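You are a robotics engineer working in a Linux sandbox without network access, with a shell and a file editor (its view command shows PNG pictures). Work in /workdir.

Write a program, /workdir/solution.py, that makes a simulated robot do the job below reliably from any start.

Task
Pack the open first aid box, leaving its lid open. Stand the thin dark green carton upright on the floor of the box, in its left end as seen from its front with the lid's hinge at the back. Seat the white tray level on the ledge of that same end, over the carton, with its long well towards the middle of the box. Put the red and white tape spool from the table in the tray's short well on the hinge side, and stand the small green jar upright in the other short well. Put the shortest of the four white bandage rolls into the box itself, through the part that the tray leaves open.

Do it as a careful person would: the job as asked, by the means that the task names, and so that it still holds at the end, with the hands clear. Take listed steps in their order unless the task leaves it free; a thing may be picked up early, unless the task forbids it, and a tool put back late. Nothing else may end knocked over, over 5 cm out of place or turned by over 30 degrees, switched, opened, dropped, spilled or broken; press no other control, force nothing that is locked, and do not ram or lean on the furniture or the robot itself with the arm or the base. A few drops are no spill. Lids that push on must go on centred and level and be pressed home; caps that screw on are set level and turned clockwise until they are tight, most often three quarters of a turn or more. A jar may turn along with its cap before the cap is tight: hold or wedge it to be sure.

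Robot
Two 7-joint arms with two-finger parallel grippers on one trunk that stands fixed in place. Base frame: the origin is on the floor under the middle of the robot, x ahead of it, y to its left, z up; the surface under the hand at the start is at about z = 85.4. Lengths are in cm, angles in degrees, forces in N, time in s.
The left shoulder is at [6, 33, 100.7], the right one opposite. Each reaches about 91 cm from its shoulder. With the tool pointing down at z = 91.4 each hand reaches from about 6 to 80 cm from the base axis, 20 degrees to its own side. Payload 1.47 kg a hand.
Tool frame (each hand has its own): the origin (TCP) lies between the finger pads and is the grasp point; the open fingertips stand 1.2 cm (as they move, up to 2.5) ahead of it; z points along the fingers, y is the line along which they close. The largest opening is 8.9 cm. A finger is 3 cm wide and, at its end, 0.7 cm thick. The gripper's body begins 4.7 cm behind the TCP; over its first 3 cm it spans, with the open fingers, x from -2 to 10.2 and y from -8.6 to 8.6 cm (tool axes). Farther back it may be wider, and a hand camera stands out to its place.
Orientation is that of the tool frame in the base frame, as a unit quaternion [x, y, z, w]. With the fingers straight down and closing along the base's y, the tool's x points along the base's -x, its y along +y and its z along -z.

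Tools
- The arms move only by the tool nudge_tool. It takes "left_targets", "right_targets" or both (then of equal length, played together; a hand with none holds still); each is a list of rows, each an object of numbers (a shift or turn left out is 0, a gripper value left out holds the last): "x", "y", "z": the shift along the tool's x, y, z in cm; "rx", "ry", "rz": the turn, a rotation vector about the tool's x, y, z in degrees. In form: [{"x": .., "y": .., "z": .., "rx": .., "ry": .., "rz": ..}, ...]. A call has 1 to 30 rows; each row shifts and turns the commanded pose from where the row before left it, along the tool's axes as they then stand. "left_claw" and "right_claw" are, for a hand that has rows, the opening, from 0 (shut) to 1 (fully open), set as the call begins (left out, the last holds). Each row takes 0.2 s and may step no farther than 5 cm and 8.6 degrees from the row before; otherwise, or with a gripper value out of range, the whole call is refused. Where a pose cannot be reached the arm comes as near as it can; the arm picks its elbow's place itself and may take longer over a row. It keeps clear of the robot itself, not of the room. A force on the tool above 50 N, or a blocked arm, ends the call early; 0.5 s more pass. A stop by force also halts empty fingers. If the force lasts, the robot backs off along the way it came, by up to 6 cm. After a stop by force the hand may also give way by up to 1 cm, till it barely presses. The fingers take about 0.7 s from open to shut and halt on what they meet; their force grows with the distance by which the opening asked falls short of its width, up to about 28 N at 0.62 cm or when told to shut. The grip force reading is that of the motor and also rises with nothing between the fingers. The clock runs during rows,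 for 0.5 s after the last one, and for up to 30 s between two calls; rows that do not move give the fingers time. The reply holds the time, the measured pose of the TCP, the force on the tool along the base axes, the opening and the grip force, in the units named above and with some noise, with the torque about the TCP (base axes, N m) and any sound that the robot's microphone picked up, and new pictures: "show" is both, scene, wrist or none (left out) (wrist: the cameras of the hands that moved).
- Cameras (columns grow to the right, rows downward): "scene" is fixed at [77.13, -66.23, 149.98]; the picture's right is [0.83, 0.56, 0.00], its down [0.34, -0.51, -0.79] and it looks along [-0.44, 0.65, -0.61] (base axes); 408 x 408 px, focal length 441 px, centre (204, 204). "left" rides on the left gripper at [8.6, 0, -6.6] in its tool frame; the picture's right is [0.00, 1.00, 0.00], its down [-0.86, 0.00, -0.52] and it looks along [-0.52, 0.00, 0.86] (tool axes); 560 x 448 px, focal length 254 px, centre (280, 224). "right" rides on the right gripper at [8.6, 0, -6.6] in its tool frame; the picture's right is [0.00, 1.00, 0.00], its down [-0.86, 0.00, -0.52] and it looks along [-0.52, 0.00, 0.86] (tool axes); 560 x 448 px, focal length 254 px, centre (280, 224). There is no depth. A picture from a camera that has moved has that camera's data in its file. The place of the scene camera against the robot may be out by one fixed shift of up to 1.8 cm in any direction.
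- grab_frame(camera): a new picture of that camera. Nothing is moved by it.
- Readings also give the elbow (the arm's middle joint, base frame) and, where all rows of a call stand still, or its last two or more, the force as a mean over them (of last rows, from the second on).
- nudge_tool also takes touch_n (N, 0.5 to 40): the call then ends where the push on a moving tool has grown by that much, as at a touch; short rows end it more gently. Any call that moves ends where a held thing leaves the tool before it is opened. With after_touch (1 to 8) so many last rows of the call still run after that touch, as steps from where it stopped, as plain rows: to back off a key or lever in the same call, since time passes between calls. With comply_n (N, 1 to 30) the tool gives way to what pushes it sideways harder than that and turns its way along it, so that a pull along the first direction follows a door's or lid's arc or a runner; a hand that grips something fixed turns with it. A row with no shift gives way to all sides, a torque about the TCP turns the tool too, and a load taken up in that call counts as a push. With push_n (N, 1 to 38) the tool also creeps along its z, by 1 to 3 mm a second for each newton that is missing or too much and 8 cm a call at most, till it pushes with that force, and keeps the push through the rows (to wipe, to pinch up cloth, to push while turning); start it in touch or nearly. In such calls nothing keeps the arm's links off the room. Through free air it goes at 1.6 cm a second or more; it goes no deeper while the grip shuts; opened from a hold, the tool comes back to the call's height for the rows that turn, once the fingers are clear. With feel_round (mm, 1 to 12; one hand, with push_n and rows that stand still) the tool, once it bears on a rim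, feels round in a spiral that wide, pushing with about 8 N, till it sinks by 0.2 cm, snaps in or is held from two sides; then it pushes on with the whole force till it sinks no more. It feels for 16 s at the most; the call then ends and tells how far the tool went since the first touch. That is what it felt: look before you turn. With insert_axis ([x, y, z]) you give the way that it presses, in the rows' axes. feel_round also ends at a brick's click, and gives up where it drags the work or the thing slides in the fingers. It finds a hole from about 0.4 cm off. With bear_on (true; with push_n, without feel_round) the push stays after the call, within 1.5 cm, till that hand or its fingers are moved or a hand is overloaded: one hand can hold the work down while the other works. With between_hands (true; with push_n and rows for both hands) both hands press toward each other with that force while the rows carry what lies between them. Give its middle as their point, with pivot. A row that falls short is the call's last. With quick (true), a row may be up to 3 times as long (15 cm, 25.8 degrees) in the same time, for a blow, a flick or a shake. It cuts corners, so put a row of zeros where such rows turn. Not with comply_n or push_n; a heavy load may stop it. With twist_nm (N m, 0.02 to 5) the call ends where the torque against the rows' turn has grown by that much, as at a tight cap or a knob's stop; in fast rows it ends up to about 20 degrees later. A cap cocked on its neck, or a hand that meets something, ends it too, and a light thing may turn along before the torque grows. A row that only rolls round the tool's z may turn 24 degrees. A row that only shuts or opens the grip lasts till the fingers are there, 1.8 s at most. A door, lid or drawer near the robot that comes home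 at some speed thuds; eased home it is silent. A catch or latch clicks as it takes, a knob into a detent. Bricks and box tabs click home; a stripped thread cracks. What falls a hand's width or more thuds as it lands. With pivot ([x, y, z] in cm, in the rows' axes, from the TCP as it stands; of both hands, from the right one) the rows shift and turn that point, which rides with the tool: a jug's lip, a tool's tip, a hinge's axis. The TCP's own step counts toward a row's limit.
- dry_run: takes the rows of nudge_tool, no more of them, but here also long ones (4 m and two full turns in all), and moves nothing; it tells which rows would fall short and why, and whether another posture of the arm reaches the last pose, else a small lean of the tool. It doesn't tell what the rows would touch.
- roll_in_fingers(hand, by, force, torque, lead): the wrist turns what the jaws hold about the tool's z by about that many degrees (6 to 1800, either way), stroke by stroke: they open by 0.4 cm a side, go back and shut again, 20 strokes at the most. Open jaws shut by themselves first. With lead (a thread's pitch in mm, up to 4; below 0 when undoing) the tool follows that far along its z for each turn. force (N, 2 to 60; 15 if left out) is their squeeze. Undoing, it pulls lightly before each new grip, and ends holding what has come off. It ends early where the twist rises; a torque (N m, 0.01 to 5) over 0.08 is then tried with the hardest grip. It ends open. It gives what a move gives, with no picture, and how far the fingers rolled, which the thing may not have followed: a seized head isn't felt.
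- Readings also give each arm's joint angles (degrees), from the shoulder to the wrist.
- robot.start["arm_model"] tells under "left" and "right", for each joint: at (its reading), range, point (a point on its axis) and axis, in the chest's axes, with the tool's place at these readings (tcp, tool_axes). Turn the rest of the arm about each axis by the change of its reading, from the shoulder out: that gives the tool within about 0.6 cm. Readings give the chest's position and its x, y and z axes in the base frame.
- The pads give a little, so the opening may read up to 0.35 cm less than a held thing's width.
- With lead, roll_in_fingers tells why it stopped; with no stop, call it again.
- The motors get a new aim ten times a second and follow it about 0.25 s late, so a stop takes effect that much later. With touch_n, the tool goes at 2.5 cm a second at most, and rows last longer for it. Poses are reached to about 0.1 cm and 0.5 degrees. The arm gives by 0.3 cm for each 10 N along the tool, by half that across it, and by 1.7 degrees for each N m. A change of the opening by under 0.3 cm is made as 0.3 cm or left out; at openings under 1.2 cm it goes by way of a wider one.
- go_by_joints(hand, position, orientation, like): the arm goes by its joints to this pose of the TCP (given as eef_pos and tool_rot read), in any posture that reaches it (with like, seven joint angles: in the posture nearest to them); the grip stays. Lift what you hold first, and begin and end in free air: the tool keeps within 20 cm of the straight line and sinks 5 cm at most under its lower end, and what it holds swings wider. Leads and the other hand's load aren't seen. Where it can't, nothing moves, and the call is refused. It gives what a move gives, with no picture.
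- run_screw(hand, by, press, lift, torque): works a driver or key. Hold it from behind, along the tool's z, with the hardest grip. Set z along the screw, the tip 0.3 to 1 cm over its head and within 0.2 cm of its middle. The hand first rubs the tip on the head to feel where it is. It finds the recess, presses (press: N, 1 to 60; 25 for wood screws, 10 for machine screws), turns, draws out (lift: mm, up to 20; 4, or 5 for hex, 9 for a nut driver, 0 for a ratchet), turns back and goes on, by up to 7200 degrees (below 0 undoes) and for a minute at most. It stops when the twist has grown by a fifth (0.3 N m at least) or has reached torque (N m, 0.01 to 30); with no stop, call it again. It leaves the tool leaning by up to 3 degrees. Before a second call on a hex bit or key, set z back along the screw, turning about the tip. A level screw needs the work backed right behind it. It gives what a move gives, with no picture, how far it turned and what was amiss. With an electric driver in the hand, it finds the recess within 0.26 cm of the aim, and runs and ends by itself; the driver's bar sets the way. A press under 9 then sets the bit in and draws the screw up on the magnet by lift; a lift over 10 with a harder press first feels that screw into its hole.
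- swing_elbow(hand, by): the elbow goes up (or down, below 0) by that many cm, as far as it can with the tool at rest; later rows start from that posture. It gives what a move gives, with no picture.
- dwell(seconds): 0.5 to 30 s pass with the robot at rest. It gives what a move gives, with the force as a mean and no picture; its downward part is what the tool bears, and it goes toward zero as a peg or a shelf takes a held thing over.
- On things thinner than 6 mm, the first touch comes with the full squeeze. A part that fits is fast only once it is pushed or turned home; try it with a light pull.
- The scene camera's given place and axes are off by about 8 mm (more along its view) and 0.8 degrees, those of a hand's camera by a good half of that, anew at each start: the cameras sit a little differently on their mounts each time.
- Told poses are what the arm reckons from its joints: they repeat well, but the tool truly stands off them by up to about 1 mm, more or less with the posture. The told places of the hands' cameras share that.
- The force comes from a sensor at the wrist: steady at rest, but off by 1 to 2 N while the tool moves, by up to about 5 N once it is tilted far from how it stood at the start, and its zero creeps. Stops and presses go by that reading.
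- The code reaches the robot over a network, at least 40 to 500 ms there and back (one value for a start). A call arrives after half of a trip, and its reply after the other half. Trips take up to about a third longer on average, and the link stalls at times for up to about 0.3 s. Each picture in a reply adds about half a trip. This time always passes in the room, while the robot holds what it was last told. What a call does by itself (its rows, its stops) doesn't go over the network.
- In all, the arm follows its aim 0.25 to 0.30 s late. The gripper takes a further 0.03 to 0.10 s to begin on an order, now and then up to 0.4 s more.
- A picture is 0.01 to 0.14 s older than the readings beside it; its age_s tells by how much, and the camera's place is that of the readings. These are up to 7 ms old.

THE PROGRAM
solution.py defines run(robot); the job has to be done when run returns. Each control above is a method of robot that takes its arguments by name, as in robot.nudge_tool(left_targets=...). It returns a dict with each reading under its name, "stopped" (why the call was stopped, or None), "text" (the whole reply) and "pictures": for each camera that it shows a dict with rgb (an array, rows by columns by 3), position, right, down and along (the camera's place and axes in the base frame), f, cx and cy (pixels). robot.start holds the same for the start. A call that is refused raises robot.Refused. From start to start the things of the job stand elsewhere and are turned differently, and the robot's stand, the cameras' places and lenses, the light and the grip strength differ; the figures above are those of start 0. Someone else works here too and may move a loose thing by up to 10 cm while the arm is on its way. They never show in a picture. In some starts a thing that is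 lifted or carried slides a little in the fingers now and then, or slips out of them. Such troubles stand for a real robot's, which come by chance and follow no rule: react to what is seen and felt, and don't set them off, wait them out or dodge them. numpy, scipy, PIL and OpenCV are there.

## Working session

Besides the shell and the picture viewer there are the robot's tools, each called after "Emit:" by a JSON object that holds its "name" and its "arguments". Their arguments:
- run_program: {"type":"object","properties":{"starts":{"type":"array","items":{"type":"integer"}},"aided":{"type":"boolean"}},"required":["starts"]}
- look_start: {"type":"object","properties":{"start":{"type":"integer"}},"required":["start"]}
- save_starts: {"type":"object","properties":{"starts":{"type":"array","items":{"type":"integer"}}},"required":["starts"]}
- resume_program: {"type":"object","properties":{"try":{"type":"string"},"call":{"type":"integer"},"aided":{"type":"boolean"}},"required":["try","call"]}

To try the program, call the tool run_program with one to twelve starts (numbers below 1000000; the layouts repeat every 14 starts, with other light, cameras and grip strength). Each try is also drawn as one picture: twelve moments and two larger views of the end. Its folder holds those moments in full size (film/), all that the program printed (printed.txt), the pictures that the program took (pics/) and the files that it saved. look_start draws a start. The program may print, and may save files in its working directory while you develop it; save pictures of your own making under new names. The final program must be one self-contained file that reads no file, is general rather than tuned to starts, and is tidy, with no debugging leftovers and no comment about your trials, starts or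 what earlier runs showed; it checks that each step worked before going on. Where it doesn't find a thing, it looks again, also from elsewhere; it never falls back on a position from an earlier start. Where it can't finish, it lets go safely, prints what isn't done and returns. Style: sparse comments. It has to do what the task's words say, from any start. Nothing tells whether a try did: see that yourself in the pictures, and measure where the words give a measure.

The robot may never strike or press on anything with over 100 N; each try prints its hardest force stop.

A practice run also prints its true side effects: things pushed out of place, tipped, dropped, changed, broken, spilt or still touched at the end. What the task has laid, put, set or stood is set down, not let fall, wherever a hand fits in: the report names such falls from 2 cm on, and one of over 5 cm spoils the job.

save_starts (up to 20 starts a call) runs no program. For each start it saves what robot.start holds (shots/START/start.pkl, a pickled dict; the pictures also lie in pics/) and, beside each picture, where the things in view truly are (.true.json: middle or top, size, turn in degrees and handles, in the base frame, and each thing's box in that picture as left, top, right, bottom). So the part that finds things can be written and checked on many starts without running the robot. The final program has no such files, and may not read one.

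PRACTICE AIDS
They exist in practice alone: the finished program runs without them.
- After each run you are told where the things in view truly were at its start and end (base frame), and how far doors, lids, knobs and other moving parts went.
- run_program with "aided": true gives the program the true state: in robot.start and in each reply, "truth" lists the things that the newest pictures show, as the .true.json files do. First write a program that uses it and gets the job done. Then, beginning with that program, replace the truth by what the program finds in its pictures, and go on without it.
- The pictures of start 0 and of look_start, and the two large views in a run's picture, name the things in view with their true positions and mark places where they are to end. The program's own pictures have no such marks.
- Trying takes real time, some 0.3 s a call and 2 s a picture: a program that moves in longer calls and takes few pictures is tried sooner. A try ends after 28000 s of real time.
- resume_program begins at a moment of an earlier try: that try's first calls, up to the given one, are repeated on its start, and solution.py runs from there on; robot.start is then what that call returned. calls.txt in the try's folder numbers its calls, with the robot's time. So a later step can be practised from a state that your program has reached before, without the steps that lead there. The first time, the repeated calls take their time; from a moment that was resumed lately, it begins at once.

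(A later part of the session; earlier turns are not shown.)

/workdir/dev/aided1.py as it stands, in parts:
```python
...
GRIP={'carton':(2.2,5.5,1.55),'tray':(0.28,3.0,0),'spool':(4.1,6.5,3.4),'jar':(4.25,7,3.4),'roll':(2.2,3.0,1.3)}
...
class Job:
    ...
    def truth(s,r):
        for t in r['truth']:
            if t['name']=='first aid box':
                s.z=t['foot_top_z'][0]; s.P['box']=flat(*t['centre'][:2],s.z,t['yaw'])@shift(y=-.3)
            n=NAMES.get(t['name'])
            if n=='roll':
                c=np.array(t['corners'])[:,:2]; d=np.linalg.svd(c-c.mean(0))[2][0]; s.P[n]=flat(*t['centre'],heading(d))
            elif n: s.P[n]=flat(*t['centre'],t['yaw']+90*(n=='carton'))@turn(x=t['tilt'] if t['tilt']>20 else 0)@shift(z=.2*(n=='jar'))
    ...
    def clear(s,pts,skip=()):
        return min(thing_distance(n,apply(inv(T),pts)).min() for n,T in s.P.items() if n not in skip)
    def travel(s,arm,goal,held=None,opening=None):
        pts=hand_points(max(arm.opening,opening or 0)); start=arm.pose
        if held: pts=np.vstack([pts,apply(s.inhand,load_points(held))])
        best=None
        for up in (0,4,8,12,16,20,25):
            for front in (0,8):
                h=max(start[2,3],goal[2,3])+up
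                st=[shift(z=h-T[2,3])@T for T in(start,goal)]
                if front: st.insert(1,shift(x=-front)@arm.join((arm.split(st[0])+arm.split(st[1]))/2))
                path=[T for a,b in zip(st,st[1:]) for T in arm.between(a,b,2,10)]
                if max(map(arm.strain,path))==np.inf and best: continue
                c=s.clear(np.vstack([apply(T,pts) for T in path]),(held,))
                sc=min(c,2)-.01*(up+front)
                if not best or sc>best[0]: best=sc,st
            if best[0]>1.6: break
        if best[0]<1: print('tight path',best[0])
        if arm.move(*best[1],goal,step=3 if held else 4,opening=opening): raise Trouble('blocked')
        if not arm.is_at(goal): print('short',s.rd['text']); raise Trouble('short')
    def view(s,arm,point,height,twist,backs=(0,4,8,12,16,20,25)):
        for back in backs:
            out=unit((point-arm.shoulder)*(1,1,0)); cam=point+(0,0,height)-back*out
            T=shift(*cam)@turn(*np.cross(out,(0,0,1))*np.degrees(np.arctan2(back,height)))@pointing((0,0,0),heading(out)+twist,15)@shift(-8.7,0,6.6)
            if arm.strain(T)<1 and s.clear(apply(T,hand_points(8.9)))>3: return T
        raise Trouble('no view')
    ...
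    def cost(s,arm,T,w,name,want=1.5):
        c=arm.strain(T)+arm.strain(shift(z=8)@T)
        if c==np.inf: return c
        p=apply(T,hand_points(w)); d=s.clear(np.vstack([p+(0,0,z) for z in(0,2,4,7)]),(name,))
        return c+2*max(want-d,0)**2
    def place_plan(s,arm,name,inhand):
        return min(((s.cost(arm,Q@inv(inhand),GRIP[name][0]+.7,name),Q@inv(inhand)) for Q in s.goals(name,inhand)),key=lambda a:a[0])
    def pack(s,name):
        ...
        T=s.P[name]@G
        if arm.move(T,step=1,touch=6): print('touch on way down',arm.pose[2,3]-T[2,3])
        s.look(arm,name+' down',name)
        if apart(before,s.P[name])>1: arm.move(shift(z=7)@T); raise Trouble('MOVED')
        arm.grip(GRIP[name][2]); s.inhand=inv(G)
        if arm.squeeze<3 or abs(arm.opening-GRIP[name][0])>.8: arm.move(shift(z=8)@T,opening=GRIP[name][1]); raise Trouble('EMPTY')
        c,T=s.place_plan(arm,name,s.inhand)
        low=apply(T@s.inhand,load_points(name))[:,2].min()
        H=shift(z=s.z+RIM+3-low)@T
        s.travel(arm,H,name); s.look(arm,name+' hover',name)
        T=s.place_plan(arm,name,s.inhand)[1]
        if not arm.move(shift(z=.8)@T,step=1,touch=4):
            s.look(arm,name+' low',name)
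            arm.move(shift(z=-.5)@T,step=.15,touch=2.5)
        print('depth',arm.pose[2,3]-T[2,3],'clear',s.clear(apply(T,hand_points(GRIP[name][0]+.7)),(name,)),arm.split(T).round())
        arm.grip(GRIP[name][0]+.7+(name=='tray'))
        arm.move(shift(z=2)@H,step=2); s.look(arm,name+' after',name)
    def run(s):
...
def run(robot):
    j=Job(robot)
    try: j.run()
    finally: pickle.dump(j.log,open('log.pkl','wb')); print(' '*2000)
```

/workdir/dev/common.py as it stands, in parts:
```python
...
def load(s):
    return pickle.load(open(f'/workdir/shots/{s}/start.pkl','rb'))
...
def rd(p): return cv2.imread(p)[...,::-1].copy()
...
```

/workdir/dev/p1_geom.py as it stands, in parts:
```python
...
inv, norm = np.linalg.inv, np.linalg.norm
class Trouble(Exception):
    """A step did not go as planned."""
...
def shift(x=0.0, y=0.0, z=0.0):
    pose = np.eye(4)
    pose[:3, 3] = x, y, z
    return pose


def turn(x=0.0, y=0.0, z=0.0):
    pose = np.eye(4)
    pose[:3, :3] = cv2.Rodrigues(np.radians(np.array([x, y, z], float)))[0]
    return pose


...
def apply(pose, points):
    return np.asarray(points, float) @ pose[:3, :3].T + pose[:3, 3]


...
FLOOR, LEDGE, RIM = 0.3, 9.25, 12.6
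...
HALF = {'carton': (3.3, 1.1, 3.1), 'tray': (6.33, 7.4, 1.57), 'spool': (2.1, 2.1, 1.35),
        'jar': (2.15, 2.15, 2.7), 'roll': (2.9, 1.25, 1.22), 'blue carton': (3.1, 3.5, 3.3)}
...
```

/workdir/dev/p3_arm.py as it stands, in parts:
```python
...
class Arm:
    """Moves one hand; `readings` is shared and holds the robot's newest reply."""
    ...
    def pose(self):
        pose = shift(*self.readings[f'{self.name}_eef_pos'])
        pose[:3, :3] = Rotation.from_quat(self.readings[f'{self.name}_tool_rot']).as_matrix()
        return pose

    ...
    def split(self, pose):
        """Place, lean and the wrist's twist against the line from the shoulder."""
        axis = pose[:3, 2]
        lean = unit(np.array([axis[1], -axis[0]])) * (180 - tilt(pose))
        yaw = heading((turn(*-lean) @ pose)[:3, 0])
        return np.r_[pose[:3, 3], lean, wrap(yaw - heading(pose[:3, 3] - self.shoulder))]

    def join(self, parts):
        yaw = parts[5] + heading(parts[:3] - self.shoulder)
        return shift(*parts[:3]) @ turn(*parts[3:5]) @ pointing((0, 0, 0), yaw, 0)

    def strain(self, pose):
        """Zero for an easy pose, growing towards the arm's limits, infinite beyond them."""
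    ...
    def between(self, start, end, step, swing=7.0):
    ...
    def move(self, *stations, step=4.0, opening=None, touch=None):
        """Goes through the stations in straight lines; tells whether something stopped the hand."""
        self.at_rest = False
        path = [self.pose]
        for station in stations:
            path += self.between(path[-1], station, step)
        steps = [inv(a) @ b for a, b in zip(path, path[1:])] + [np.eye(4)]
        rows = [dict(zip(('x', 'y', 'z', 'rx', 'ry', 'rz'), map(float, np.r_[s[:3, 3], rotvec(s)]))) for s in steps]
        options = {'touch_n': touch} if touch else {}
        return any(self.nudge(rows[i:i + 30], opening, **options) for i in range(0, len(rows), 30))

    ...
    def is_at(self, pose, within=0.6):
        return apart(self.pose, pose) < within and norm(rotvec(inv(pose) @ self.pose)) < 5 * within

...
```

Emit:
{"name": "run_program", "arguments": {"starts": [0,1,4,6,8,9], "aided": true}}

```text
start 0: the program crashed; ended at 12 s after 5 calls; force stops 0; side effects: none; picture: runs/007_start0/film.png
truly, at the start (base frame, cm): dark green carton middle [35.9, 11.9, 88.5], turned -97.0 degrees; left end of the first aid box top [58.4, 1.8, 85.7], turned -93.0 degrees; white tray middle [33.2, -4.7, 87.0], turned 34.0 degrees; first aid box ledge top [58.4, 1.9, 94.7], turned -93.0 degrees; tape spool middle [48.6, -29.9, 86.8], turned -73.0 degrees; tray's back well top [29.9, -2.7, 85.7], turned 34.0 degrees; green balm jar middle [37.3, -21.5, 87.9], turned -93.0 degrees; tray's front well top [33.8, -8.6, 85.7], turned 34.0 degrees; short bandage roll middle [62.5, -29.8, 86.7]; first aid box middle [58.4, -4.4, 91.7], turned -93.0 degrees; balm jar lid middle [37.3,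 -21.5, 90.1], turned -93.0 degrees; red latch middle [74.3, -5.1, 113.6], turned to -20.0 degrees (shut 0.0, open 80.0); light blue carton middle [60.5, -6.7, 89.0], turned -92.0 degrees; first aid box lid middle [73.7, -5.1, 104.7], turned to 115.0 degrees (shut 0.0, open 115.0); red carrying handle middle [73.8, -5.1, 101.9], turned to 0.0 degrees (shut 0.0, open 90.0); white tape cover middle [48.6, -29.9, 86.8], turned -73.0 degrees
truly, at the end (base frame, cm): dark green carton middle [35.9, 11.9, 88.5], turned -97.0 degrees; left end of the first aid box top [58.4, 1.8, 85.7], turned -93.0 degrees; white tray middle [33.2, -4.7, 87.0], turned 34.0 degrees; first aid box ledge top [58.4, 1.9, 94.7], turned -93.0 degrees; tape spool middle [48.6, -29.9, 86.8], turned -73.0 degrees; tray's back well top [29.9, -2.7, 85.7], turned 34.0 degrees; green balm jar middle [37.3, -21.5, 87.9], turned -93.0 degrees; tray's front well top [33.8, -8.6, 85.7], turned 34.0 degrees; short bandage roll middle [62.5, -29.8, 86.7]; first aid box middle [58.4, -4.4, 91.7], turned -93.0 degrees; red latch middle [74.3, -5.1, 113.6], turned to -20.0 degrees (shut 0.0, open 80.0); first aid box lid middle [73.7, -5.1, 104.7], turned to 115.0 degrees (shut 0.0, open 115.0); red carrying handle middle [73.8, -5.1, 101.9], turned to 0.0 degrees (shut 0.0, open 90.0); light blue carton middle [60.5, -6.7, 89.0], turned -92.0 degrees; balm jar lid middle [37.3, -21.5, 90.1], turned -93.0 degrees
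truly, parts that move: red latch turns from 0 (shut) to 80 (open) degrees: -20 at the start, -20 to -20 on the way, -20 at the end; first aid box lid turns from 0 (shut) to 115 (open) degrees: 115 at the start, 115 to 115 on the way, 115 at the end; red carrying handle turns from 0 (shut) to 90 (open) degrees: 0 at the start, 0 to 0 on the way, 0 at the end
                                                                                                                                                                                                                                                                                                                                                                                                                                                                                                                                                                                                                                                                                                                                                                                                                                                                                                                                                                                                                                                                                                                                                                                                                                                                                                                                                                                                                                                                                                                                                                                                                                                                                                                                                                                                  
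Traceback (most recent call last):
  File "solution.py", line 396, in run
    try: j.run()
         ~~~~~^^
  File "solution.py", line 387, in run
    s.travel(arm,s.view(arm,apply(s.P['box'],(0,0,10)),28,-arm.side*tw,backs)); s.look(arm,'cal')
    ~~~~~~~~^^^^^^^^^^^^^^^^^^^^^^^^^^^^^^^^^^^^^^^^^^^^^^^^^^^^^^^^^^^^^^^^^^
  File "solution.py", line 315, in travel
    if not arm.is_at(goal): print('short',s.rd['text']); raise Trouble('short')
                                                         ^^^^^^^^^^^^^^^^^^^^^^
<run_path>.Trouble: short

start 1: the program crashed; ended at 12 s after 5 calls; force stops 0; side effects: none; picture: runs/007_start1/film.png
truly, at the start (base frame, cm): dark green carton middle [39.3, 18.2, 88.7], turned 1.0 degrees; left end of the first aid box top [60.4, 6.8, 85.9], turned -95.0 degrees; white tray middle [31.9, 6.7, 87.2], turned 94.0 degrees; first aid box ledge top [60.4, 6.9, 94.9], turned -95.0 degrees; tape spool middle [49.2, -24.5, 87.0], turned -75.0 degrees; tray's back well top [28.5, 4.9, 85.9], turned 94.0 degrees; green balm jar middle [38.4, -15.6, 88.1], turned -95.0 degrees; tray's front well top [35.5, 5.3, 85.9], turned 94.0 degrees; short bandage roll middle [63.2, -25.0, 86.9]; first aid box middle [60.2, 0.6, 91.9], turned -95.0 degrees; balm jar lid middle [38.4, -15.6, 90.3], turned -95.0 degrees; red latch middle [76.0, -0.8, 113.8], turned to -20.0 degrees (shut 0.0, open 80.0); light blue carton middle [62.1, -1.8, 89.2], turned -94.0 degrees
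truly, at the end (base frame, cm): dark green carton middle [39.3, 18.2, 88.7], turned 1.0 degrees; left end of the first aid box top [60.4, 6.8, 85.9], turned -95.0 degrees; white tray middle [31.9, 6.7, 87.2], turned 94.0 degrees; first aid box ledge top [60.4, 6.9, 94.9], turned -95.0 degrees; tape spool middle [49.2, -24.5, 87.0], turned -75.0 degrees; tray's back well top [28.5, 4.9, 85.9], turned 94.0 degrees; green balm jar middle [38.4, -15.6, 88.1], turned -95.0 degrees; tray's front well top [35.5, 5.3, 85.9], turned 94.0 degrees; short bandage roll middle [63.2, -25.0, 86.9]; first aid box middle [60.2, 0.6, 91.9], turned -95.0 degrees; red latch middle [76.0, -0.8, 113.8], turned to -20.0 degrees (shut 0.0, open 80.0); first aid box lid middle [75.4, -0.7, 104.9], turned to 115.0 degrees (shut 0.0, open 115.0); red carrying handle middle [75.5, -0.8, 102.1], turned to 0.0 degrees (shut 0.0, open 90.0); light blue carton middle [62.1, -1.8, 89.2], turned -94.0 degrees; balm jar lid middle [38.4, -15.6, 90.3], turned -95.0 degrees
truly, parts that move: red latch turns from 0 (shut) to 80 (open) degrees: -20 at the start, -20 to -20 on the way, -20 at the end; first aid box lid turns from 0 (shut) to 115 (open) degrees: 115 at the start, 115 to 115 on the way, 115 at the end; red carrying handle turns from 0 (shut) to 90 (open) degrees: 0 at the start, 0 to 0 on the way, 0 at the end
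                                                                                                                                                                                                                                                                                                                                                                                                                                                                                                                                                                                                                                                                                                                                                                                                                                                                                                                                                                                                                                                                                                                                                                                                                                                                                                                                                                                                                                                                                                                                                                                                                                                                                                                                                                                                  
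Traceback (most recent call last):
  File "solution.py", line 396, in run
    try: j.run()
         ~~~~~^^
  File "solution.py", line 387, in run
    s.travel(arm,s.view(arm,apply(s.P['box'],(0,0,10)),28,-arm.side*tw,backs)); s.look(arm,'cal')
    ~~~~~~~~^^^^^^^^^^^^^^^^^^^^^^^^^^^^^^^^^^^^^^^^^^^^^^^^^^^^^^^^^^^^^^^^^^
  File "solution.py", line 315, in travel
    if not arm.is_at(goal): print('short',s.rd['text']); raise Trouble('short')
                                                         ^^^^^^^^^^^^^^^^^^^^^^
<run_path>.Trouble: short

start 4: the program crashed; ended at 32 s after 14 calls; force stops 0; side effects: none; picture: runs/007_start4/film.png
truly, at the start (base frame, cm): dark green carton middle [34.1, 20.1, 88.4], turned -83.0 degrees; left end of the first aid box top [54.1, 12.6, 85.6], turned -83.0 degrees; white tray middle [28.1, 5.9, 86.8], turned 44.0 degrees; first aid box ledge top [54.1, 12.7, 94.5], turned -83.0 degrees; tape spool middle [49.4, -20.3, 86.6], turned -63.0 degrees; tray's back well top [24.5, 7.3, 85.6], turned 44.0 degrees; green balm jar middle [37.0, -13.8, 87.8], turned -83.0 degrees; tray's front well top [29.4, 2.2, 85.6], turned 44.0 degrees; short bandage roll middle [63.2, -18.0, 86.6]; first aid box middle [55.1, 6.5, 91.6], turned -83.0 degrees; balm jar lid middle [37.0, -13.8, 90.0], turned -83.0 degrees; red latch middle [70.8, 8.3, 113.5], turned to -20.0 degrees (shut 0.0, open 80.0); white tape cover middle [49.4, -20.3, 86.7], turned -63.0 degrees; first aid box lid middle [70.2, 8.2, 104.5], turned to 115.0 degrees (shut 0.0, open 115.0); red carrying handle middle [70.4, 8.2, 101.8], turned to 0.0 degrees (shut 0.0, open 90.0); light blue carton middle [57.5, 4.5, 88.9], turned -82.0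 degrees
truly, at the end (base frame, cm): dark green carton middle [34.1, 20.1, 88.4], turned -83.0 degrees; left end of the first aid box top [54.1, 12.6, 85.6], turned -83.0 degrees; white tray middle [28.1, 5.9, 86.8], turned 44.0 degrees; first aid box ledge top [54.1, 12.7, 94.5], turned -83.0 degrees; tape spool middle [49.4, -20.3, 86.6], turned -63.0 degrees; tray's back well top [24.5, 7.3, 85.6], turned 44.0 degrees; green balm jar middle [37.0, -13.8, 87.8], turned -83.0 degrees; tray's front well top [29.4, 2.2, 85.6], turned 44.0 degrees; short bandage roll middle [63.2, -18.0, 86.6]; first aid box middle [55.1, 6.5, 91.6], turned -83.0 degrees; red latch middle [70.8, 8.3, 113.5], turned to -20.0 degrees (shut 0.0, open 80.0); first aid box lid middle [70.2, 8.2, 104.5], turned to 115.0 degrees (shut 0.0, open 115.0); red carrying handle middle [70.4, 8.2, 101.8], turned to 0.0 degrees (shut 0.0, open 90.0); balm jar lid middle [37.0, -13.8, 90.0], turned -83.0 degrees; light blue carton middle [57.5, 4.5, 88.9], turned -82.0 degrees; white tape cover middle [49.4, -20.3, 86.7], turned -63.0 degrees
truly, parts that move: red latch turns from 0 (shut) to 80 (open) degrees: -20 at the start, -20 to -20 on the way, -20 at the end; first aid box lid turns from 0 (shut) to 115 (open) degrees: 115 at the start, 115 to 115 on the way, 115 at the end; red carrying handle turns from 0 (shut) to 90 (open) degrees: 0 at the start, 0 to 0 on the way, 0 at the end
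                                                                                                                                                                                                                                                                                                                                                                                                                                                                                                                                                                                                                                                                                                                                                                                                                                                                                                                                                                                                                                                                                                                                                                                                                                                                                                                                                                                                                                                                                                                                                                                                                                                                                                                                                                                                  
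Traceback (most recent call last):
  File "solution.py", line 396, in run
    try: j.run()
         ~~~~~^^
  File "solution.py", line 387, in run
    s.travel(arm,s.view(arm,apply(s.P['box'],(0,0,10)),28,-arm.side*tw,backs)); s.look(arm,'cal')
    ~~~~~~~~^^^^^^^^^^^^^^^^^^^^^^^^^^^^^^^^^^^^^^^^^^^^^^^^^^^^^^^^^^^^^^^^^^
  File "solution.py", line 315, in travel
    if not arm.is_at(goal): print('short',s.rd['text']); raise Trouble('short')
                                                         ^^^^^^^^^^^^^^^^^^^^^^
<run_path>.Trouble: short

start 6: the program crashed; ended at 12 s after 5 calls; force stops 0; side effects: none; picture: runs/007_start6/film.png
truly, at the start (base frame, cm): dark green carton middle [37.7, 18.4, 88.1], turned 1.0 degrees; left end of the first aid box top [59.9, 8.0, 85.3], turned -90.0 degrees; white tray middle [38.1, 5.0, 86.6], turned 177.0 degrees; first aid box ledge top [59.9, 8.1, 94.2], turned -90.0 degrees; tape spool middle [51.5, -24.2, 86.4], turned -70.0 degrees; tray's back well top [39.5, 1.4, 85.3], turned 177.0 degrees; green balm jar middle [39.9, -16.2, 87.5], turned -90.0 degrees; tray's front well top [39.9, 8.4, 85.3], turned 177.0 degrees; short bandage roll middle [65.4, -23.4, 86.3]; first aid box middle [60.2, 1.8, 91.3], turned -90.0 degrees; balm jar lid middle [39.9, -16.2, 89.7], turned -90.0 degrees; white tape cover middle [51.5, -24.2, 86.4], turned -70.0 degrees; red latch middle [76.1, 1.8, 113.2], turned to -20.0 degrees (shut 0.0, open 80.0); first aid box lid middle [75.5, 1.8, 104.3], turned to 115.0 degrees (shut 0.0, open 115.0); light blue carton middle [62.4, -0.5, 88.6], turned -89.0 degrees; red carrying handle middle [75.6, 1.8, 101.5], turned to 0.0 degrees (shut 0.0, open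 90.0)
truly, at the end (base frame, cm): dark green carton middle [37.7, 18.4, 88.1], turned 1.0 degrees; left end of the first aid box top [59.9, 8.0, 85.3], turned -90.0 degrees; white tray middle [38.1, 5.0, 86.6], turned 177.0 degrees; first aid box ledge top [59.9, 8.1, 94.2], turned -90.0 degrees; tape spool middle [51.5, -24.2, 86.4], turned -70.0 degrees; tray's back well top [39.5, 1.4, 85.3], turned 177.0 degrees; green balm jar middle [39.9, -16.2, 87.5], turned -90.0 degrees; tray's front well top [39.9, 8.4, 85.3], turned 177.0 degrees; short bandage roll middle [65.4, -23.4, 86.3]; first aid box middle [60.2, 1.8, 91.3], turned -90.0 degrees; red latch middle [76.1, 1.8, 113.2], turned to -20.0 degrees (shut 0.0, open 80.0); first aid box lid middle [75.5, 1.8, 104.3], turned to 115.0 degrees (shut 0.0, open 115.0); red carrying handle middle [75.6, 1.8, 101.5], turned to 0.0 degrees (shut 0.0, open 90.0); light blue carton middle [62.4, -0.5, 88.6], turned -89.0 degrees; balm jar lid middle [39.9, -16.2, 89.7], turned -90.0 degrees
truly, parts that move: red latch turns from 0 (shut) to 80 (open) degrees: -20 at the start, -20 to -20 on the way, -20 at the end; first aid box lid turns from 0 (shut) to 115 (open) degrees: 115 at the start, 115 to 115 on the way, 115 at the end; red carrying handle turns from 0 (shut) to 90 (open) degrees: 0 at the start, 0 to 0 on the way, 0 at the end
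                                                                                                                                                                                                                                                                                                                                                                                                                                                                                                                                                                                                                                                                                                                                                                                                                                                                                                                                                                                                                                                                                                                                                                                                                                                                                                                                                                                                                                                                                                                                                                                                                                                                                                                                                                                                  
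Traceback (most recent call last):
  File "solution.py", line 396, in run
    try: j.run()
         ~~~~~^^
  File "solution.py", line 387, in run
    s.travel(arm,s.view(arm,apply(s.P['box'],(0,0,10)),28,-arm.side*tw,backs)); s.look(arm,'cal')
    ~~~~~~~~^^^^^^^^^^^^^^^^^^^^^^^^^^^^^^^^^^^^^^^^^^^^^^^^^^^^^^^^^^^^^^^^^^
  File "solution.py", line 315, in travel
    if not arm.is_at(goal): print('short',s.rd['text']); raise Trouble('short')
                                                         ^^^^^^^^^^^^^^^^^^^^^^
<run_path>.Trouble: short

start 8: the program crashed; ended at 12 s after 5 calls; force stops 0; side effects: none; picture: runs/007_start8/film.png
truly, at the start (base frame, cm): dark green carton middle [38.6, 21.0, 87.2], turned -98.0 degrees; left end of the first aid box top [57.9, 12.5, 84.4], turned -83.0 degrees; white tray middle [36.5, 7.8, 85.6], turned -16.0 degrees; first aid box ledge top [57.9, 12.6, 93.3], turned -83.0 degrees; tape spool middle [53.5, -20.4, 85.4], turned -63.0 degrees; tray's back well top [35.9, 11.6, 84.4], turned -16.0 degrees; green balm jar middle [41.0, -13.9, 86.6], turned -83.0 degrees; tray's front well top [34.0, 4.9, 84.4], turned -16.0 degrees; short bandage roll middle [67.2, -18.0, 85.3]; first aid box middle [59.0, 6.4, 90.3], turned -83.0 degrees; balm jar lid middle [41.0, -13.9, 88.8], turned -83.0 degrees; red latch middle [74.7, 8.3, 112.2], turned to -20.0 degrees (shut 0.0, open 80.0); white tape cover middle [53.5, -20.4, 85.4], turned -63.0 degrees; first aid box lid middle [74.1, 8.2, 103.3], turned to 115.0 degrees (shut 0.0, open 115.0); light blue carton middle [61.4, 4.4, 87.7], turned -82.0 degrees; red carrying handle middle [74.2, 8.2, 100.5], turned to 0.0 degrees (shut 0.0,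 open 90.0)
truly, at the end (base frame, cm): dark green carton middle [38.6, 21.0, 87.2], turned -98.0 degrees; left end of the first aid box top [57.9, 12.5, 84.4], turned -83.0 degrees; white tray middle [36.5, 7.8, 85.6], turned -16.0 degrees; first aid box ledge top [57.9, 12.6, 93.3], turned -83.0 degrees; tape spool middle [53.5, -20.4, 85.4], turned -63.0 degrees; tray's back well top [35.9, 11.6, 84.4], turned -16.0 degrees; green balm jar middle [41.0, -13.9, 86.6], turned -83.0 degrees; tray's front well top [34.0, 4.9, 84.4], turned -16.0 degrees; short bandage roll middle [67.2, -18.0, 85.3]; first aid box middle [59.0, 6.4, 90.3], turned -83.0 degrees; red latch middle [74.7, 8.3, 112.2], turned to -20.0 degrees (shut 0.0, open 80.0); first aid box lid middle [74.1, 8.2, 103.3], turned to 115.0 degrees (shut 0.0, open 115.0); red carrying handle middle [74.2, 8.2, 100.5], turned to 0.0 degrees (shut 0.0, open 90.0); light blue carton middle [61.4, 4.4, 87.7], turned -82.0 degrees; balm jar lid middle [41.0, -13.9, 88.8], turned -83.0 degrees
truly, parts that move: red latch turns from 0 (shut) to 80 (open) degrees: -20 at the start, -20 to -20 on the way, -20 at the end; first aid box lid turns from 0 (shut) to 115 (open) degrees: 115 at the start, 115 to 115 on the way, 115 at the end; red carrying handle turns from 0 (shut) to 90 (open) degrees: 0 at the start, 0 to 0 on the way, 0 at the end
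                                                                                                                                                                                                                                                                                                                                                                                                                                                                                                                                                                                                                                                                                                                                                                                                                                                                                                                                                                                                                                                                                                                                                                                                                                                                                                                                                                                                                                                                                                                                                                                                                                                                                                                                                                                                  
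Traceback (most recent call last):
  File "solution.py", line 396, in run
    try: j.run()
         ~~~~~^^
  File "solution.py", line 387, in run
    s.travel(arm,s.view(arm,apply(s.P['box'],(0,0,10)),28,-arm.side*tw,backs)); s.look(arm,'cal')
    ~~~~~~~~^^^^^^^^^^^^^^^^^^^^^^^^^^^^^^^^^^^^^^^^^^^^^^^^^^^^^^^^^^^^^^^^^^
  File "solution.py", line 315, in travel
    if not arm.is_at(goal): print('short',s.rd['text']); raise Trouble('short')
                                                         ^^^^^^^^^^^^^^^^^^^^^^
<run_path>.Trouble: short

start 9: the program crashed; ended at 12 s after 5 calls; force stops 0; side effects: none; picture: runs/007_start9/film.png
truly, at the start (base frame, cm): dark green carton middle [36.1, 19.5, 88.0], turned 30.0 degrees; left end of the first aid box top [56.7, 6.0, 85.2], turned -95.0 degrees; white tray middle [27.5, 6.0, 86.5], turned 146.0 degrees; first aid box ledge top [56.7, 6.1, 94.1], turned -95.0 degrees; tape spool middle [45.4, -25.2, 86.3], turned -75.0 degrees; tray's back well top [26.9, 2.2, 85.2], turned 146.0 degrees; green balm jar middle [34.6, -16.2, 87.4], turned -95.0 degrees; tray's front well top [30.8, 8.0, 85.2], turned 146.0 degrees; short bandage roll middle [59.4, -25.7, 86.2]; first aid box middle [56.5, -0.2, 91.2], turned -95.0 degrees; balm jar lid middle [34.6, -16.2, 89.6], turned -95.0 degrees; white tape cover middle [45.4, -25.2, 86.3], turned -75.0 degrees; red latch middle [72.2, -1.6, 113.1], turned to -20.0 degrees (shut 0.0, open 80.0)
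truly, at the end (base frame, cm): dark green carton middle [36.1, 19.5, 88.0], turned 30.0 degrees; left end of the first aid box top [56.7, 6.0, 85.2], turned -95.0 degrees; white tray middle [27.5, 6.0, 86.5], turned 146.0 degrees; first aid box ledge top [56.7, 6.1, 94.1], turned -95.0 degrees; tape spool middle [45.4, -25.2, 86.3], turned -75.0 degrees; tray's back well top [26.9, 2.2, 85.2], turned 146.0 degrees; green balm jar middle [34.6, -16.2, 87.4], turned -95.0 degrees; tray's front well top [30.8, 8.0, 85.2], turned 146.0 degrees; short bandage roll middle [59.4, -25.7, 86.2]; first aid box middle [56.5, -0.2, 91.2], turned -95.0 degrees; red latch middle [72.2, -1.6, 113.1], turned to -20.0 degrees (shut 0.0, open 80.0); first aid box lid middle [71.6, -1.5, 104.1], turned to 115.0 degrees (shut 0.0, open 115.0); red carrying handle middle [71.7, -1.6, 101.4], turned to 0.0 degrees (shut 0.0, open 90.0); light blue carton middle [58.4, -2.6, 88.5], turned -94.0 degrees; balm jar lid middle [34.6, -16.2, 89.6], turned -95.0 degrees
truly, parts that move: red latch turns from 0 (shut) to 80 (open) degrees: -20 at the start, -20 to -20 on the way, -20 at the end; first aid box lid turns from 0 (shut) to 115 (open) degrees: 115 at the start, 115 to 115 on the way, 115 at the end; red carrying handle turns from 0 (shut) to 90 (open) degrees: 0 at the start, 0 to 0 on the way, 0 at the end
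                                                                                                                                                                                                                                                                                                                                                                                                                                                                                                                                                                                                                                                                                                                                                                                                                                                                                                                                                                                                                                                                                                                                                                                                                                                                                                                                                                                                                                                                                                                                                                                                                                                                                                                                                                                                  
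Traceback (most recent call last):
  File "solution.py", line 396, in run
    try: j.run()
         ~~~~~^^
  File "solution.py", line 387, in run
    s.travel(arm,s.view(arm,apply(s.P['box'],(0,0,10)),28,-arm.side*tw,backs)); s.look(arm,'cal')
    ~~~~~~~~^^^^^^^^^^^^^^^^^^^^^^^^^^^^^^^^^^^^^^^^^^^^^^^^^^^^^^^^^^^^^^^^^^
  File "solution.py", line 315, in travel
    if not arm.is_at(goal): print('short',s.rd['text']); raise Trouble('short')
                                                         ^^^^^^^^^^^^^^^^^^^^^^
<run_path>.Trouble: short
```

```bash
cd /workdir; for s in 0 4; do head -c 1300 runs/007_start$s/printed.txt | tr -s ' '; echo; done; python3 -c "
import pickle
for s in (0,4):
  L=pickle.load(open(f'runs/007_start{s}/log.pkl','rb'))
  for t,r in L: print(t,round(r['time']),r['left_eef_pos'],r['left_joint angles'],'|',r['right_eef_pos'],r['right_joint angles'],r['right_elbow'])
"
```

```text
short time: 12.0
left_eef_pos: [33.01, 40.0, 115.38]
left_tool_rot: [0.985, -0.175, -0.001, -0.001]
left_ft_force: [0.1, -0.1, -0.2]
left_torque: [0.01, 0.03, 0.0]
left_gripper_width: 8.88
left_finger_force: 0.1
left_joint angles: [-13.0, -35.0, -0.8, 117.1, -0.6, 98.0, -33.9]
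left_elbow: [-6.19, 30.3, 127.69]
right_eef_pos: [51.56, -2.31, 124.99]
right_tool_rot: [0.948, -0.283, 0.144, 0.029]
right_ft_force: [0.4, -0.3, -0.2]
right_torque: [0.03, 0.04, 0.01]
right_gripper_width: 8.88
right_finger_force: 0.1
right_joint angles: [24.2, 34.3, 55.6, 29.2, -53.8, 120.3, 76.1]
right_elbow: [21.5, -21.29, 123.19]
right hand out of reach, approached as far as the arm can: row 7 (row 7: the arm is stretched; short by 0.7 cm and 2.0 degrees)
right joints allow a turn about the tool's z of: [100.0, -250.0]
chest position: [-0.01, 0.02, 100.7]
chest axes: [[1.0, 0.0, 0.0], [0.0, 1.0, 0.0], [0.0, 0.0, 1.0]]
 
short time: 31.9
left_eef_pos: [49.62, 2.65, 125.04]
left_tool_rot: [0.932, 0.336, 0.127, -0.041]
left_ft_force: [-0.2, 0.7, 0.4]
left_torque: [-0.12, -0.02, -0.03]
left_gripper_width: 8.87
left_finger_force: 0.1
left_joint angles: [31.7, 36.2, 49.1, 21.1, -53.6, 126.2, 79.9]
left_elbow: [21.01, 19.12, 122.31]
left hand out of reach, approached as far as the arm can: row 8 (row 8: the arm is stretched; short by 0.5 cm and 2.0 degrees)
right_eef_pos: [32.87, -39.89, 113.46]
right_tool_rot: [0.985, 0.174, 0.0, 0.004]
right_ft_force: [0.0, -0.3, 0.0]
right_torque: [0.05, 0.0, 0.0]
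right_gripper_width: 8.87
right_finger_force: 0.0
right_joint angles: [9.2, -38.5, -14.1, 121.4, -9.1, 96.1, -22.9]
right_elbow: [-7.89, -36.5, 126.8]
left joints allow a turn about the tool's z of: [250.0, -100.0]
chest position: [-0.01, -0.0, 100.69]
chest axes: [[1.0, 0.0, 0.0], [0.0, 1.0, 0.0001], [0.0, -0.0001, 1.0]]
 
start 0 [38.57, 6.56, 117.1] [32.5, -8.2, 5.8, 92.1, 0.8, 95.9, -141.4] | [31.88, -22.75, 124.59] [71.6, -33.0, -26.2, 94.1, -15.4, 115.3, -137.4] [4.39, -45.09, 127.82]
survey 9 [33.02, 40.0, 115.38] [-13.0, -35.0, -0.8, 117.1, -0.6, 98.0, -33.9] | [44.98, -11.94, 124.93] [-16.4, -28.6, 35.6, 101.6, 6.7, 73.5, 19.4] [-3.02, -27.21, 128.51]
start 0 [36.25, 14.79, 124.37] [66.1, -16.2, -25.8, 84.6, -7.4, 109.9, -141.3] | [37.05, -12.49, 120.92] [56.9, -15.0, -18.3, 91.1, -4.7, 103.2, -141.9] [5.91, -36.2, 130.3]
survey 9 [32.95, 40.0, 115.25] [-13.5, -35.3, -0.7, 117.6, -0.3, 97.7, -34.1] | [45.04, -11.87, 124.87] [-16.3, -28.5, 35.8, 101.6, 6.4, 73.4, 19.9] [-2.9, -27.21, 128.51]
cal 13 [33.02, 40.0, 115.28] [-13.5, -35.2, -0.7, 117.5, -0.3, 97.7, -34.1] | [46.85, 8.14, 114.46] [43.4, 14.1, 10.6, 74.4, -19.7, 82.9, 86.4] [14.11, -24.0, 127.89]
cal 17 [33.01, 40.01, 115.28] [-13.5, -35.2, -0.7, 117.5, -0.3, 97.7, -34.1] | [45.44, -1.13, 113.17] [37.9, -17.2, 0.9, 119.7, 0.5, 46.5, -0.3] [3.12, -35.19, 130.21]
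cal 20 [33.01, 40.01, 115.28] [-13.5, -35.2, -0.7, 117.5, -0.3, 97.7, -34.1] | [54.88, -1.62, 114.42] [33.3, 14.0, -9.2, 74.6, 19.5, 82.6, -86.6] [16.61, -27.01, 127.89]
survey 29 [44.98, 11.92, 124.95] [-16.3, -28.5, 35.7, 101.5, 6.5, 73.6, 19.7] | [32.88, -39.87, 113.46] [9.2, -38.5, -14.0, 121.4, -9.1, 96.1, -22.8] [-7.81, -36.49, 126.8]
```

```bash
cd /workdir/dev; python3 - <<'E'
s=open('aided1.py').read()
a=s.index("        best=None\n"); b=s.index("    def view(")
s=s[:a]+'''        best=None
        for h in s.z+np.arange(6,40,2.5):
            for front in (0,8):
                st=[shift(z=max(h-T[2,3],0))@T for T in(start,goal)]
                if front: st.insert(1,shift(x=-front)@arm.join((arm.split(st[0])+arm.split(st[1]))/2))
                path=[T for a,b in zip(st,st[1:]) for T in arm.between(a,b,2.5,10)]
                p=np.vstack([apply(T,pts) for T in [st[0]]+path])
                c=min(s.clear(p,(held,)),p[:,2].min()-s.z)
                sc=min(c,2.5)-.01*(h-s.z+front)-2*(max(map(arm.strain,path))==np.inf)
                if not best or sc>best[0]: best=sc,st
                if best[0]>1.9: break
            if best[0]>1.9: break
        if best[0]<1: print('tight path',best[0],goal[:3,3])
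        if arm.move(*best[1],goal,step=3 if held else 4,opening=opening): raise Trouble('blocked')
        if not arm.is_at(goal): print('short',s.rd['text']); arm.move(goal)
        if not arm.is_at(goal): raise Trouble('short')
'''+s[b:]
s=s.replace("print(' '*2000)","print(' '*2100,end='')")
open('aided1.py','w').write(s)
s=open('p3_arm.py').read()
s=s.replace("""            path += self.between(path[-1], station, step)
""","""            if station is stations[-1] or not np.allclose(path[-1], station, atol=0.01):
                path += self.between(path[-1], station, step)
""")
open('p3_arm.py','w').write(s)
E
cat p1_geom.py p3_arm.py aided1.py > ../solution.py; cat > mock.py <<'E'
import sys,time,copy,os; sys.path.insert(0,'/workdir')
from solution import *
import common
class Mock:
    class Refused(Exception): pass
    def __init__(s,n):
        s.start=common.load(n); s.start['truth']=list(common.truth(n).values()); s.r=copy.deepcopy(s.start); s.r['stopped']=None
        s.A={h:Arm(s,h,s.r) for h in('left','right')}
    def set(s,h,T):
        if s.A[h].strain(T)==np.inf: print('STRAIN',h,s.A[h].split(T).round())
        s.r[h+'_eef_pos']=list(T[:3,3]); s.r[h+'_tool_rot']=list(Rotation.from_matrix(T[:3,:3]).as_quat())
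    def nudge_tool(s,**k):
        for h in s.A:
            if h+'_claw' in k:
                w=k[h+'_claw']*8.9; s.r[h+'_gripper_width']=w+.6*(w<8); s.r[h+'_finger_force']=15
            for r in k.get(h+'_targets',[]):
                v=np.array([r.get(a,0) for a in('x','y','z','rx','ry','rz')]); assert norm(v[:3])<5 and norm(v[3:])<8.6
                s.set(h,s.A[h].pose@shift(*v[:3])@turn(*v[3:])); s.r['time']+=.2
        s.r['time']+=.6
        return dict(s.r)
    def go_by_joints(s,hand,position,orientation,like): s.r[hand+'_eef_pos']=position; s.r[hand+'_tool_rot']=orientation; return dict(s.r)
    def grab_frame(s,camera): return dict(truth=s.start['truth'],pictures={})
os.chdir('/tmp')
for n in range(14):
    m=Mock(n); t=time.time(); run(m); print('\nstart',n,m.r['time'],time.time()-t)
E
OMP_NUM_THREADS=1 python3 mock.py 2>&1 | grep -v -e inhand -e '^ *$' | grep -v -e '^depth' -e 'plan [a-z]* [012]\.' | cut -c1-200 | head -60
```

```text
plan jar 3.176023672994021 [ 37. -22.  89.   8.  -5.  37.]
start 0 153.7999999999997 0.7268276214599609
plan spool 4.124178087361753 [ 49. -25.  89.   3. -10.   4.]
plan jar 5.057579003385118 [ 38. -16.  89.   4.  -9.  -3.]
plan roll 3.0220822498994115 [ 61. -25.  89.  -5. -40. -15.]
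start 1 163.39999999999924 0.739823579788208
plan jar 3.107856606777839 [ 40. -14.  89.   4.  -9.  -3.]
plan roll 3.6812722949580268 [ 64. -22.  89.  -5. -40. -17.]
tight path 0.31499999999999995 [ 61.45972823  -4.61577005 105.94932725]
STRAIN right [  61.   -5.  106.  -10.    1. -121.]
STRAIN right [  61.   -5.  106.  -10.    1. -121.]
STRAIN right [  61.   -5.  106.  -10.    1. -121.]
STRAIN right [  61.   -5.  105.  -10.    1. -121.]
STRAIN right [  61.   -5.  104.  -10.    1. -121.]
STRAIN right [  61.   -5.  103.  -10.    1. -121.]
STRAIN right [  61.   -5.  104.  -10.    1. -121.]
STRAIN right [  61.   -5.  106.  -10.    1. -121.]
STRAIN right [  61.   -5.  108.  -10.    1. -121.]
STRAIN right [  61.   -5.  108.  -10.    1. -121.]
tight path 0.43999999999999995 [ 56.37442138  -0.50844499 111.77316385]
STRAIN right [  61.   -4.  108.   -9.   -0. -115.]
STRAIN right [  61.   -4.  108.   -8.   -1. -108.]
STRAIN right [  61.   -4.  109.   -7.   -1. -102.]
STRAIN right [ 60.  -4. 109.  -6.  -2. -96.]
start 2 149.59999999999982 0.8639862537384033
plan jar 3.2420869591217976 [ 35. -22.  88.  -8.  -6. -70.]
start 3 160.39999999999935 0.713923454284668
plan jar 3.1118680969558072 [ 37. -14.  89.   6.  -8.   5.]
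start 4 154.39999999999964 0.716951847076416
STRAIN left [ 62.   2. 109. -10.   1. -64.]
STRAIN left [ 62.   2. 109. -10.   1. -64.]
plan jar 3.1376722913127915 [ 41. -22.  88.   2. -10.  -6.]
start 5 143.40000000000012 0.6529026031494141
plan spool 5.4291036513762805 [ 51. -24.  88.   1. -10.  -6.]
plan jar 6.3404573099433295 [ 40. -16.  88.   5.  -9.   4.]
plan roll 3.0230680336044524 [ 63. -23.  88.  -1. -40. -11.]
STRAIN right [  60.   -6.  108.  -10.    0. -117.]
STRAIN right [  60.   -6.  108.  -10.    0. -117.]
start 6 153.1999999999997 0.690056324005127
plan jar 3.265850282126206 [ 33. -20.  88.  -8.  -6. -76.]
start 7 147.3999999999999 0.6516871452331543
plan jar 3.114619647464916 [ 41. -14.  87.   4.  -9.  -7.]
tight path 0.31499999999999995 [ 59.64740472  -1.33434104 104.64932725]
STRAIN right [  60.   -1.  105.  -10.   -1. -114.]
STRAIN right [  60.   -1.  105.  -10.   -1. -114.]
STRAIN right [  60.   -1.  105.  -10.   -1. -114.]
STRAIN right [  60.   -1.  105.  -10.   -1. -114.]
STRAIN right [  60.   -1.  107.  -10.   -1. -114.]
STRAIN right [  60.   -1.  107.  -10.   -1. -114.]
start 8 144.60000000000005 0.7396838665008545
plan spool inf [ 45. -25.  88. -10.  -3. -87.]
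tight path 0.41500000000000004 [ 27.07227751   2.50460868 103.45276772]
STRAIN right [ 29.   0. 103.  -8.   5. 153.]
STRAIN right [ 28.   1. 103.  -8.   5. 159.]
STRAIN right [ 28.   1. 103.  -8.   5. 165.]
STRAIN right [ 27.   2. 103.  -8.   5. 171.]
STRAIN right [ 27.   3. 103.  -8.   6. 177.]
STRAIN right [ 27.   3. 103.  -8.   6. 177.]
STRAIN right [ 27.   3. 103.  -8.   6. 177.]
STRAIN right [ 27.   3. 102.  -8.   6. 177.]
```

```bash
cd /workdir/dev; python3 - <<'E'
s=open('aided1.py').read()
s=s.replace("return min(((s.cost(arm,Q@inv(inhand),GRIP[name][0]+.7,name),","return min(((s.cost(arm,Q@inv(inhand),GRIP[name][0]+.7,name)+arm.strain(shift(z=s.z+RIM+2+HALF[name][2]+(name=='roll')-Q[2,3])@Q@inv(inhand)),")
s=s.replace("H=shift(z=s.z+RIM+3-low)@T","H=shift(z=s.z+RIM+2-low)@T")
s=s.replace("arm.move(shift(z=2)@H,step=2);","s.P[name]=T@s.inhand; arm.move(shift(z=1.5*(name!='roll'))@H,step=2);")
s=s.replace("if best[0]>1.9: break","if best[0]>1.6: break").replace("np.arange(6,40,2.5)","np.arange(6,40,1.5)")
open('aided1.py','w').write(s)
s=open('mock.py').read()
s=s.replace("truth=s.start['truth'],pic","truth=[],pic")
open('mock.py','w').write(s)
E
cat p1_geom.py p3_arm.py aided1.py > ../solution.py;OMP_NUM_THREADS=1 python3 mock.py 2>&1 | grep -v -e inhand -e '^ *$' | grep -v -e '^depth' -e 'plan [a-z]* [012]\.' | cut -c1-200 | head -40
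```

```text
plan jar 3.17602367299403 [ 37. -22.  89.   8.  -5.  37.]
plan roll 3.0731995670213124 [ 60. -30.  89.  -3. -40.  -8.]
start 0 144.00000000000009 0.9880309104919434
plan jar 3.286515627211731 [ 38. -16.  89.  19.  -7.  43.]
plan roll 4.155263905007641 [ 61. -25.  89.  -5. -40. -15.]
start 1 147.99999999999986 0.941192626953125
plan spool 4.221228951959114 [ 51. -23.  89.   8. -29.   3.]
plan jar 3.387019193065011 [ 40. -15.  89.  28. -10.  43.]
plan roll 6.845666279298 [ 64. -22.  89.  -5. -40. -17.]
start 2 143.80000000000007 0.8432855606079102
plan jar 3.242086959121776 [ 35. -22.  88.  -8.  -6. -70.]
plan roll 3.09639354118571 [ 58. -32.  88.  -5. -40.  -9.]
start 3 147.1999999999999 0.9062478542327881
plan jar 3.3024170137359254 [ 36. -14.  89.  -3. -20. -41.]
plan roll 3.40903179104945 [ 61. -18.  89.   3. -40. -11.]
start 4 144.40000000000003 0.9062650203704834
plan jar 3.2127051615325235 [ 41. -22.  88.   2. -10.  -6.]
plan roll 3.1689832071258848 [ 64. -30.  88.  -3. -40.  -7.]
start 5 139.8000000000003 0.8858299255371094
plan jar 3.2703527141013873 [ 39. -17.  89.  17. -10.  34.]
plan roll 3.9222318797449724 [ 63. -23.  88.  -1. -40. -11.]
start 6 143.20000000000013 0.8841731548309326
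plan jar 3.2658502821261974 [ 33. -20.  88.  -8.  -6. -76.]
plan roll 3.4370832814959513 [ 56. -30.  87.  -5. -40. -11.]
start 7 142.20000000000016 0.8971223831176758
plan jar 3.221302095197183 [ 40. -14.  88.   7. -19.  -7.]
plan roll 4.511216631776404 [ 65. -18.  87.   3. -40.  -9.]
start 8 139.6000000000003 0.8858566284179688
plan jar 3.1916596325349325 [ 34. -17.  88.   9.  -3.  40.]
plan roll 3.7440953913359367 [ 57. -25.  88.  -5. -40. -16.]
start 9 143.6000000000001 0.9506328105926514
plan jar 3.1347821606159383 [ 39. -20.  88.   3. -10.  -7.]
plan roll 3.0670327710067475 [ 63. -27.  88.  -1. -40.  -8.]
start 10 142.20000000000013 0.919713020324707
plan jar 3.253092758418501 [ 38. -16.  88.   5.  -8.   5.]
plan roll 3.2953661389642455 [ 62. -22.  88.   1. -40. -10.]
start 11 142.00000000000014 0.8950185775756836
plan carton 3.298230198746786 [ 45.  11.  90.  -1. -10.  23.]
plan jar 3.2414806138739047 [ 41. -22.  87.   4.  -9.   7.]
plan roll 3.246137018402171 [ 64. -32.  87.  -5. -40.  -9.]
```

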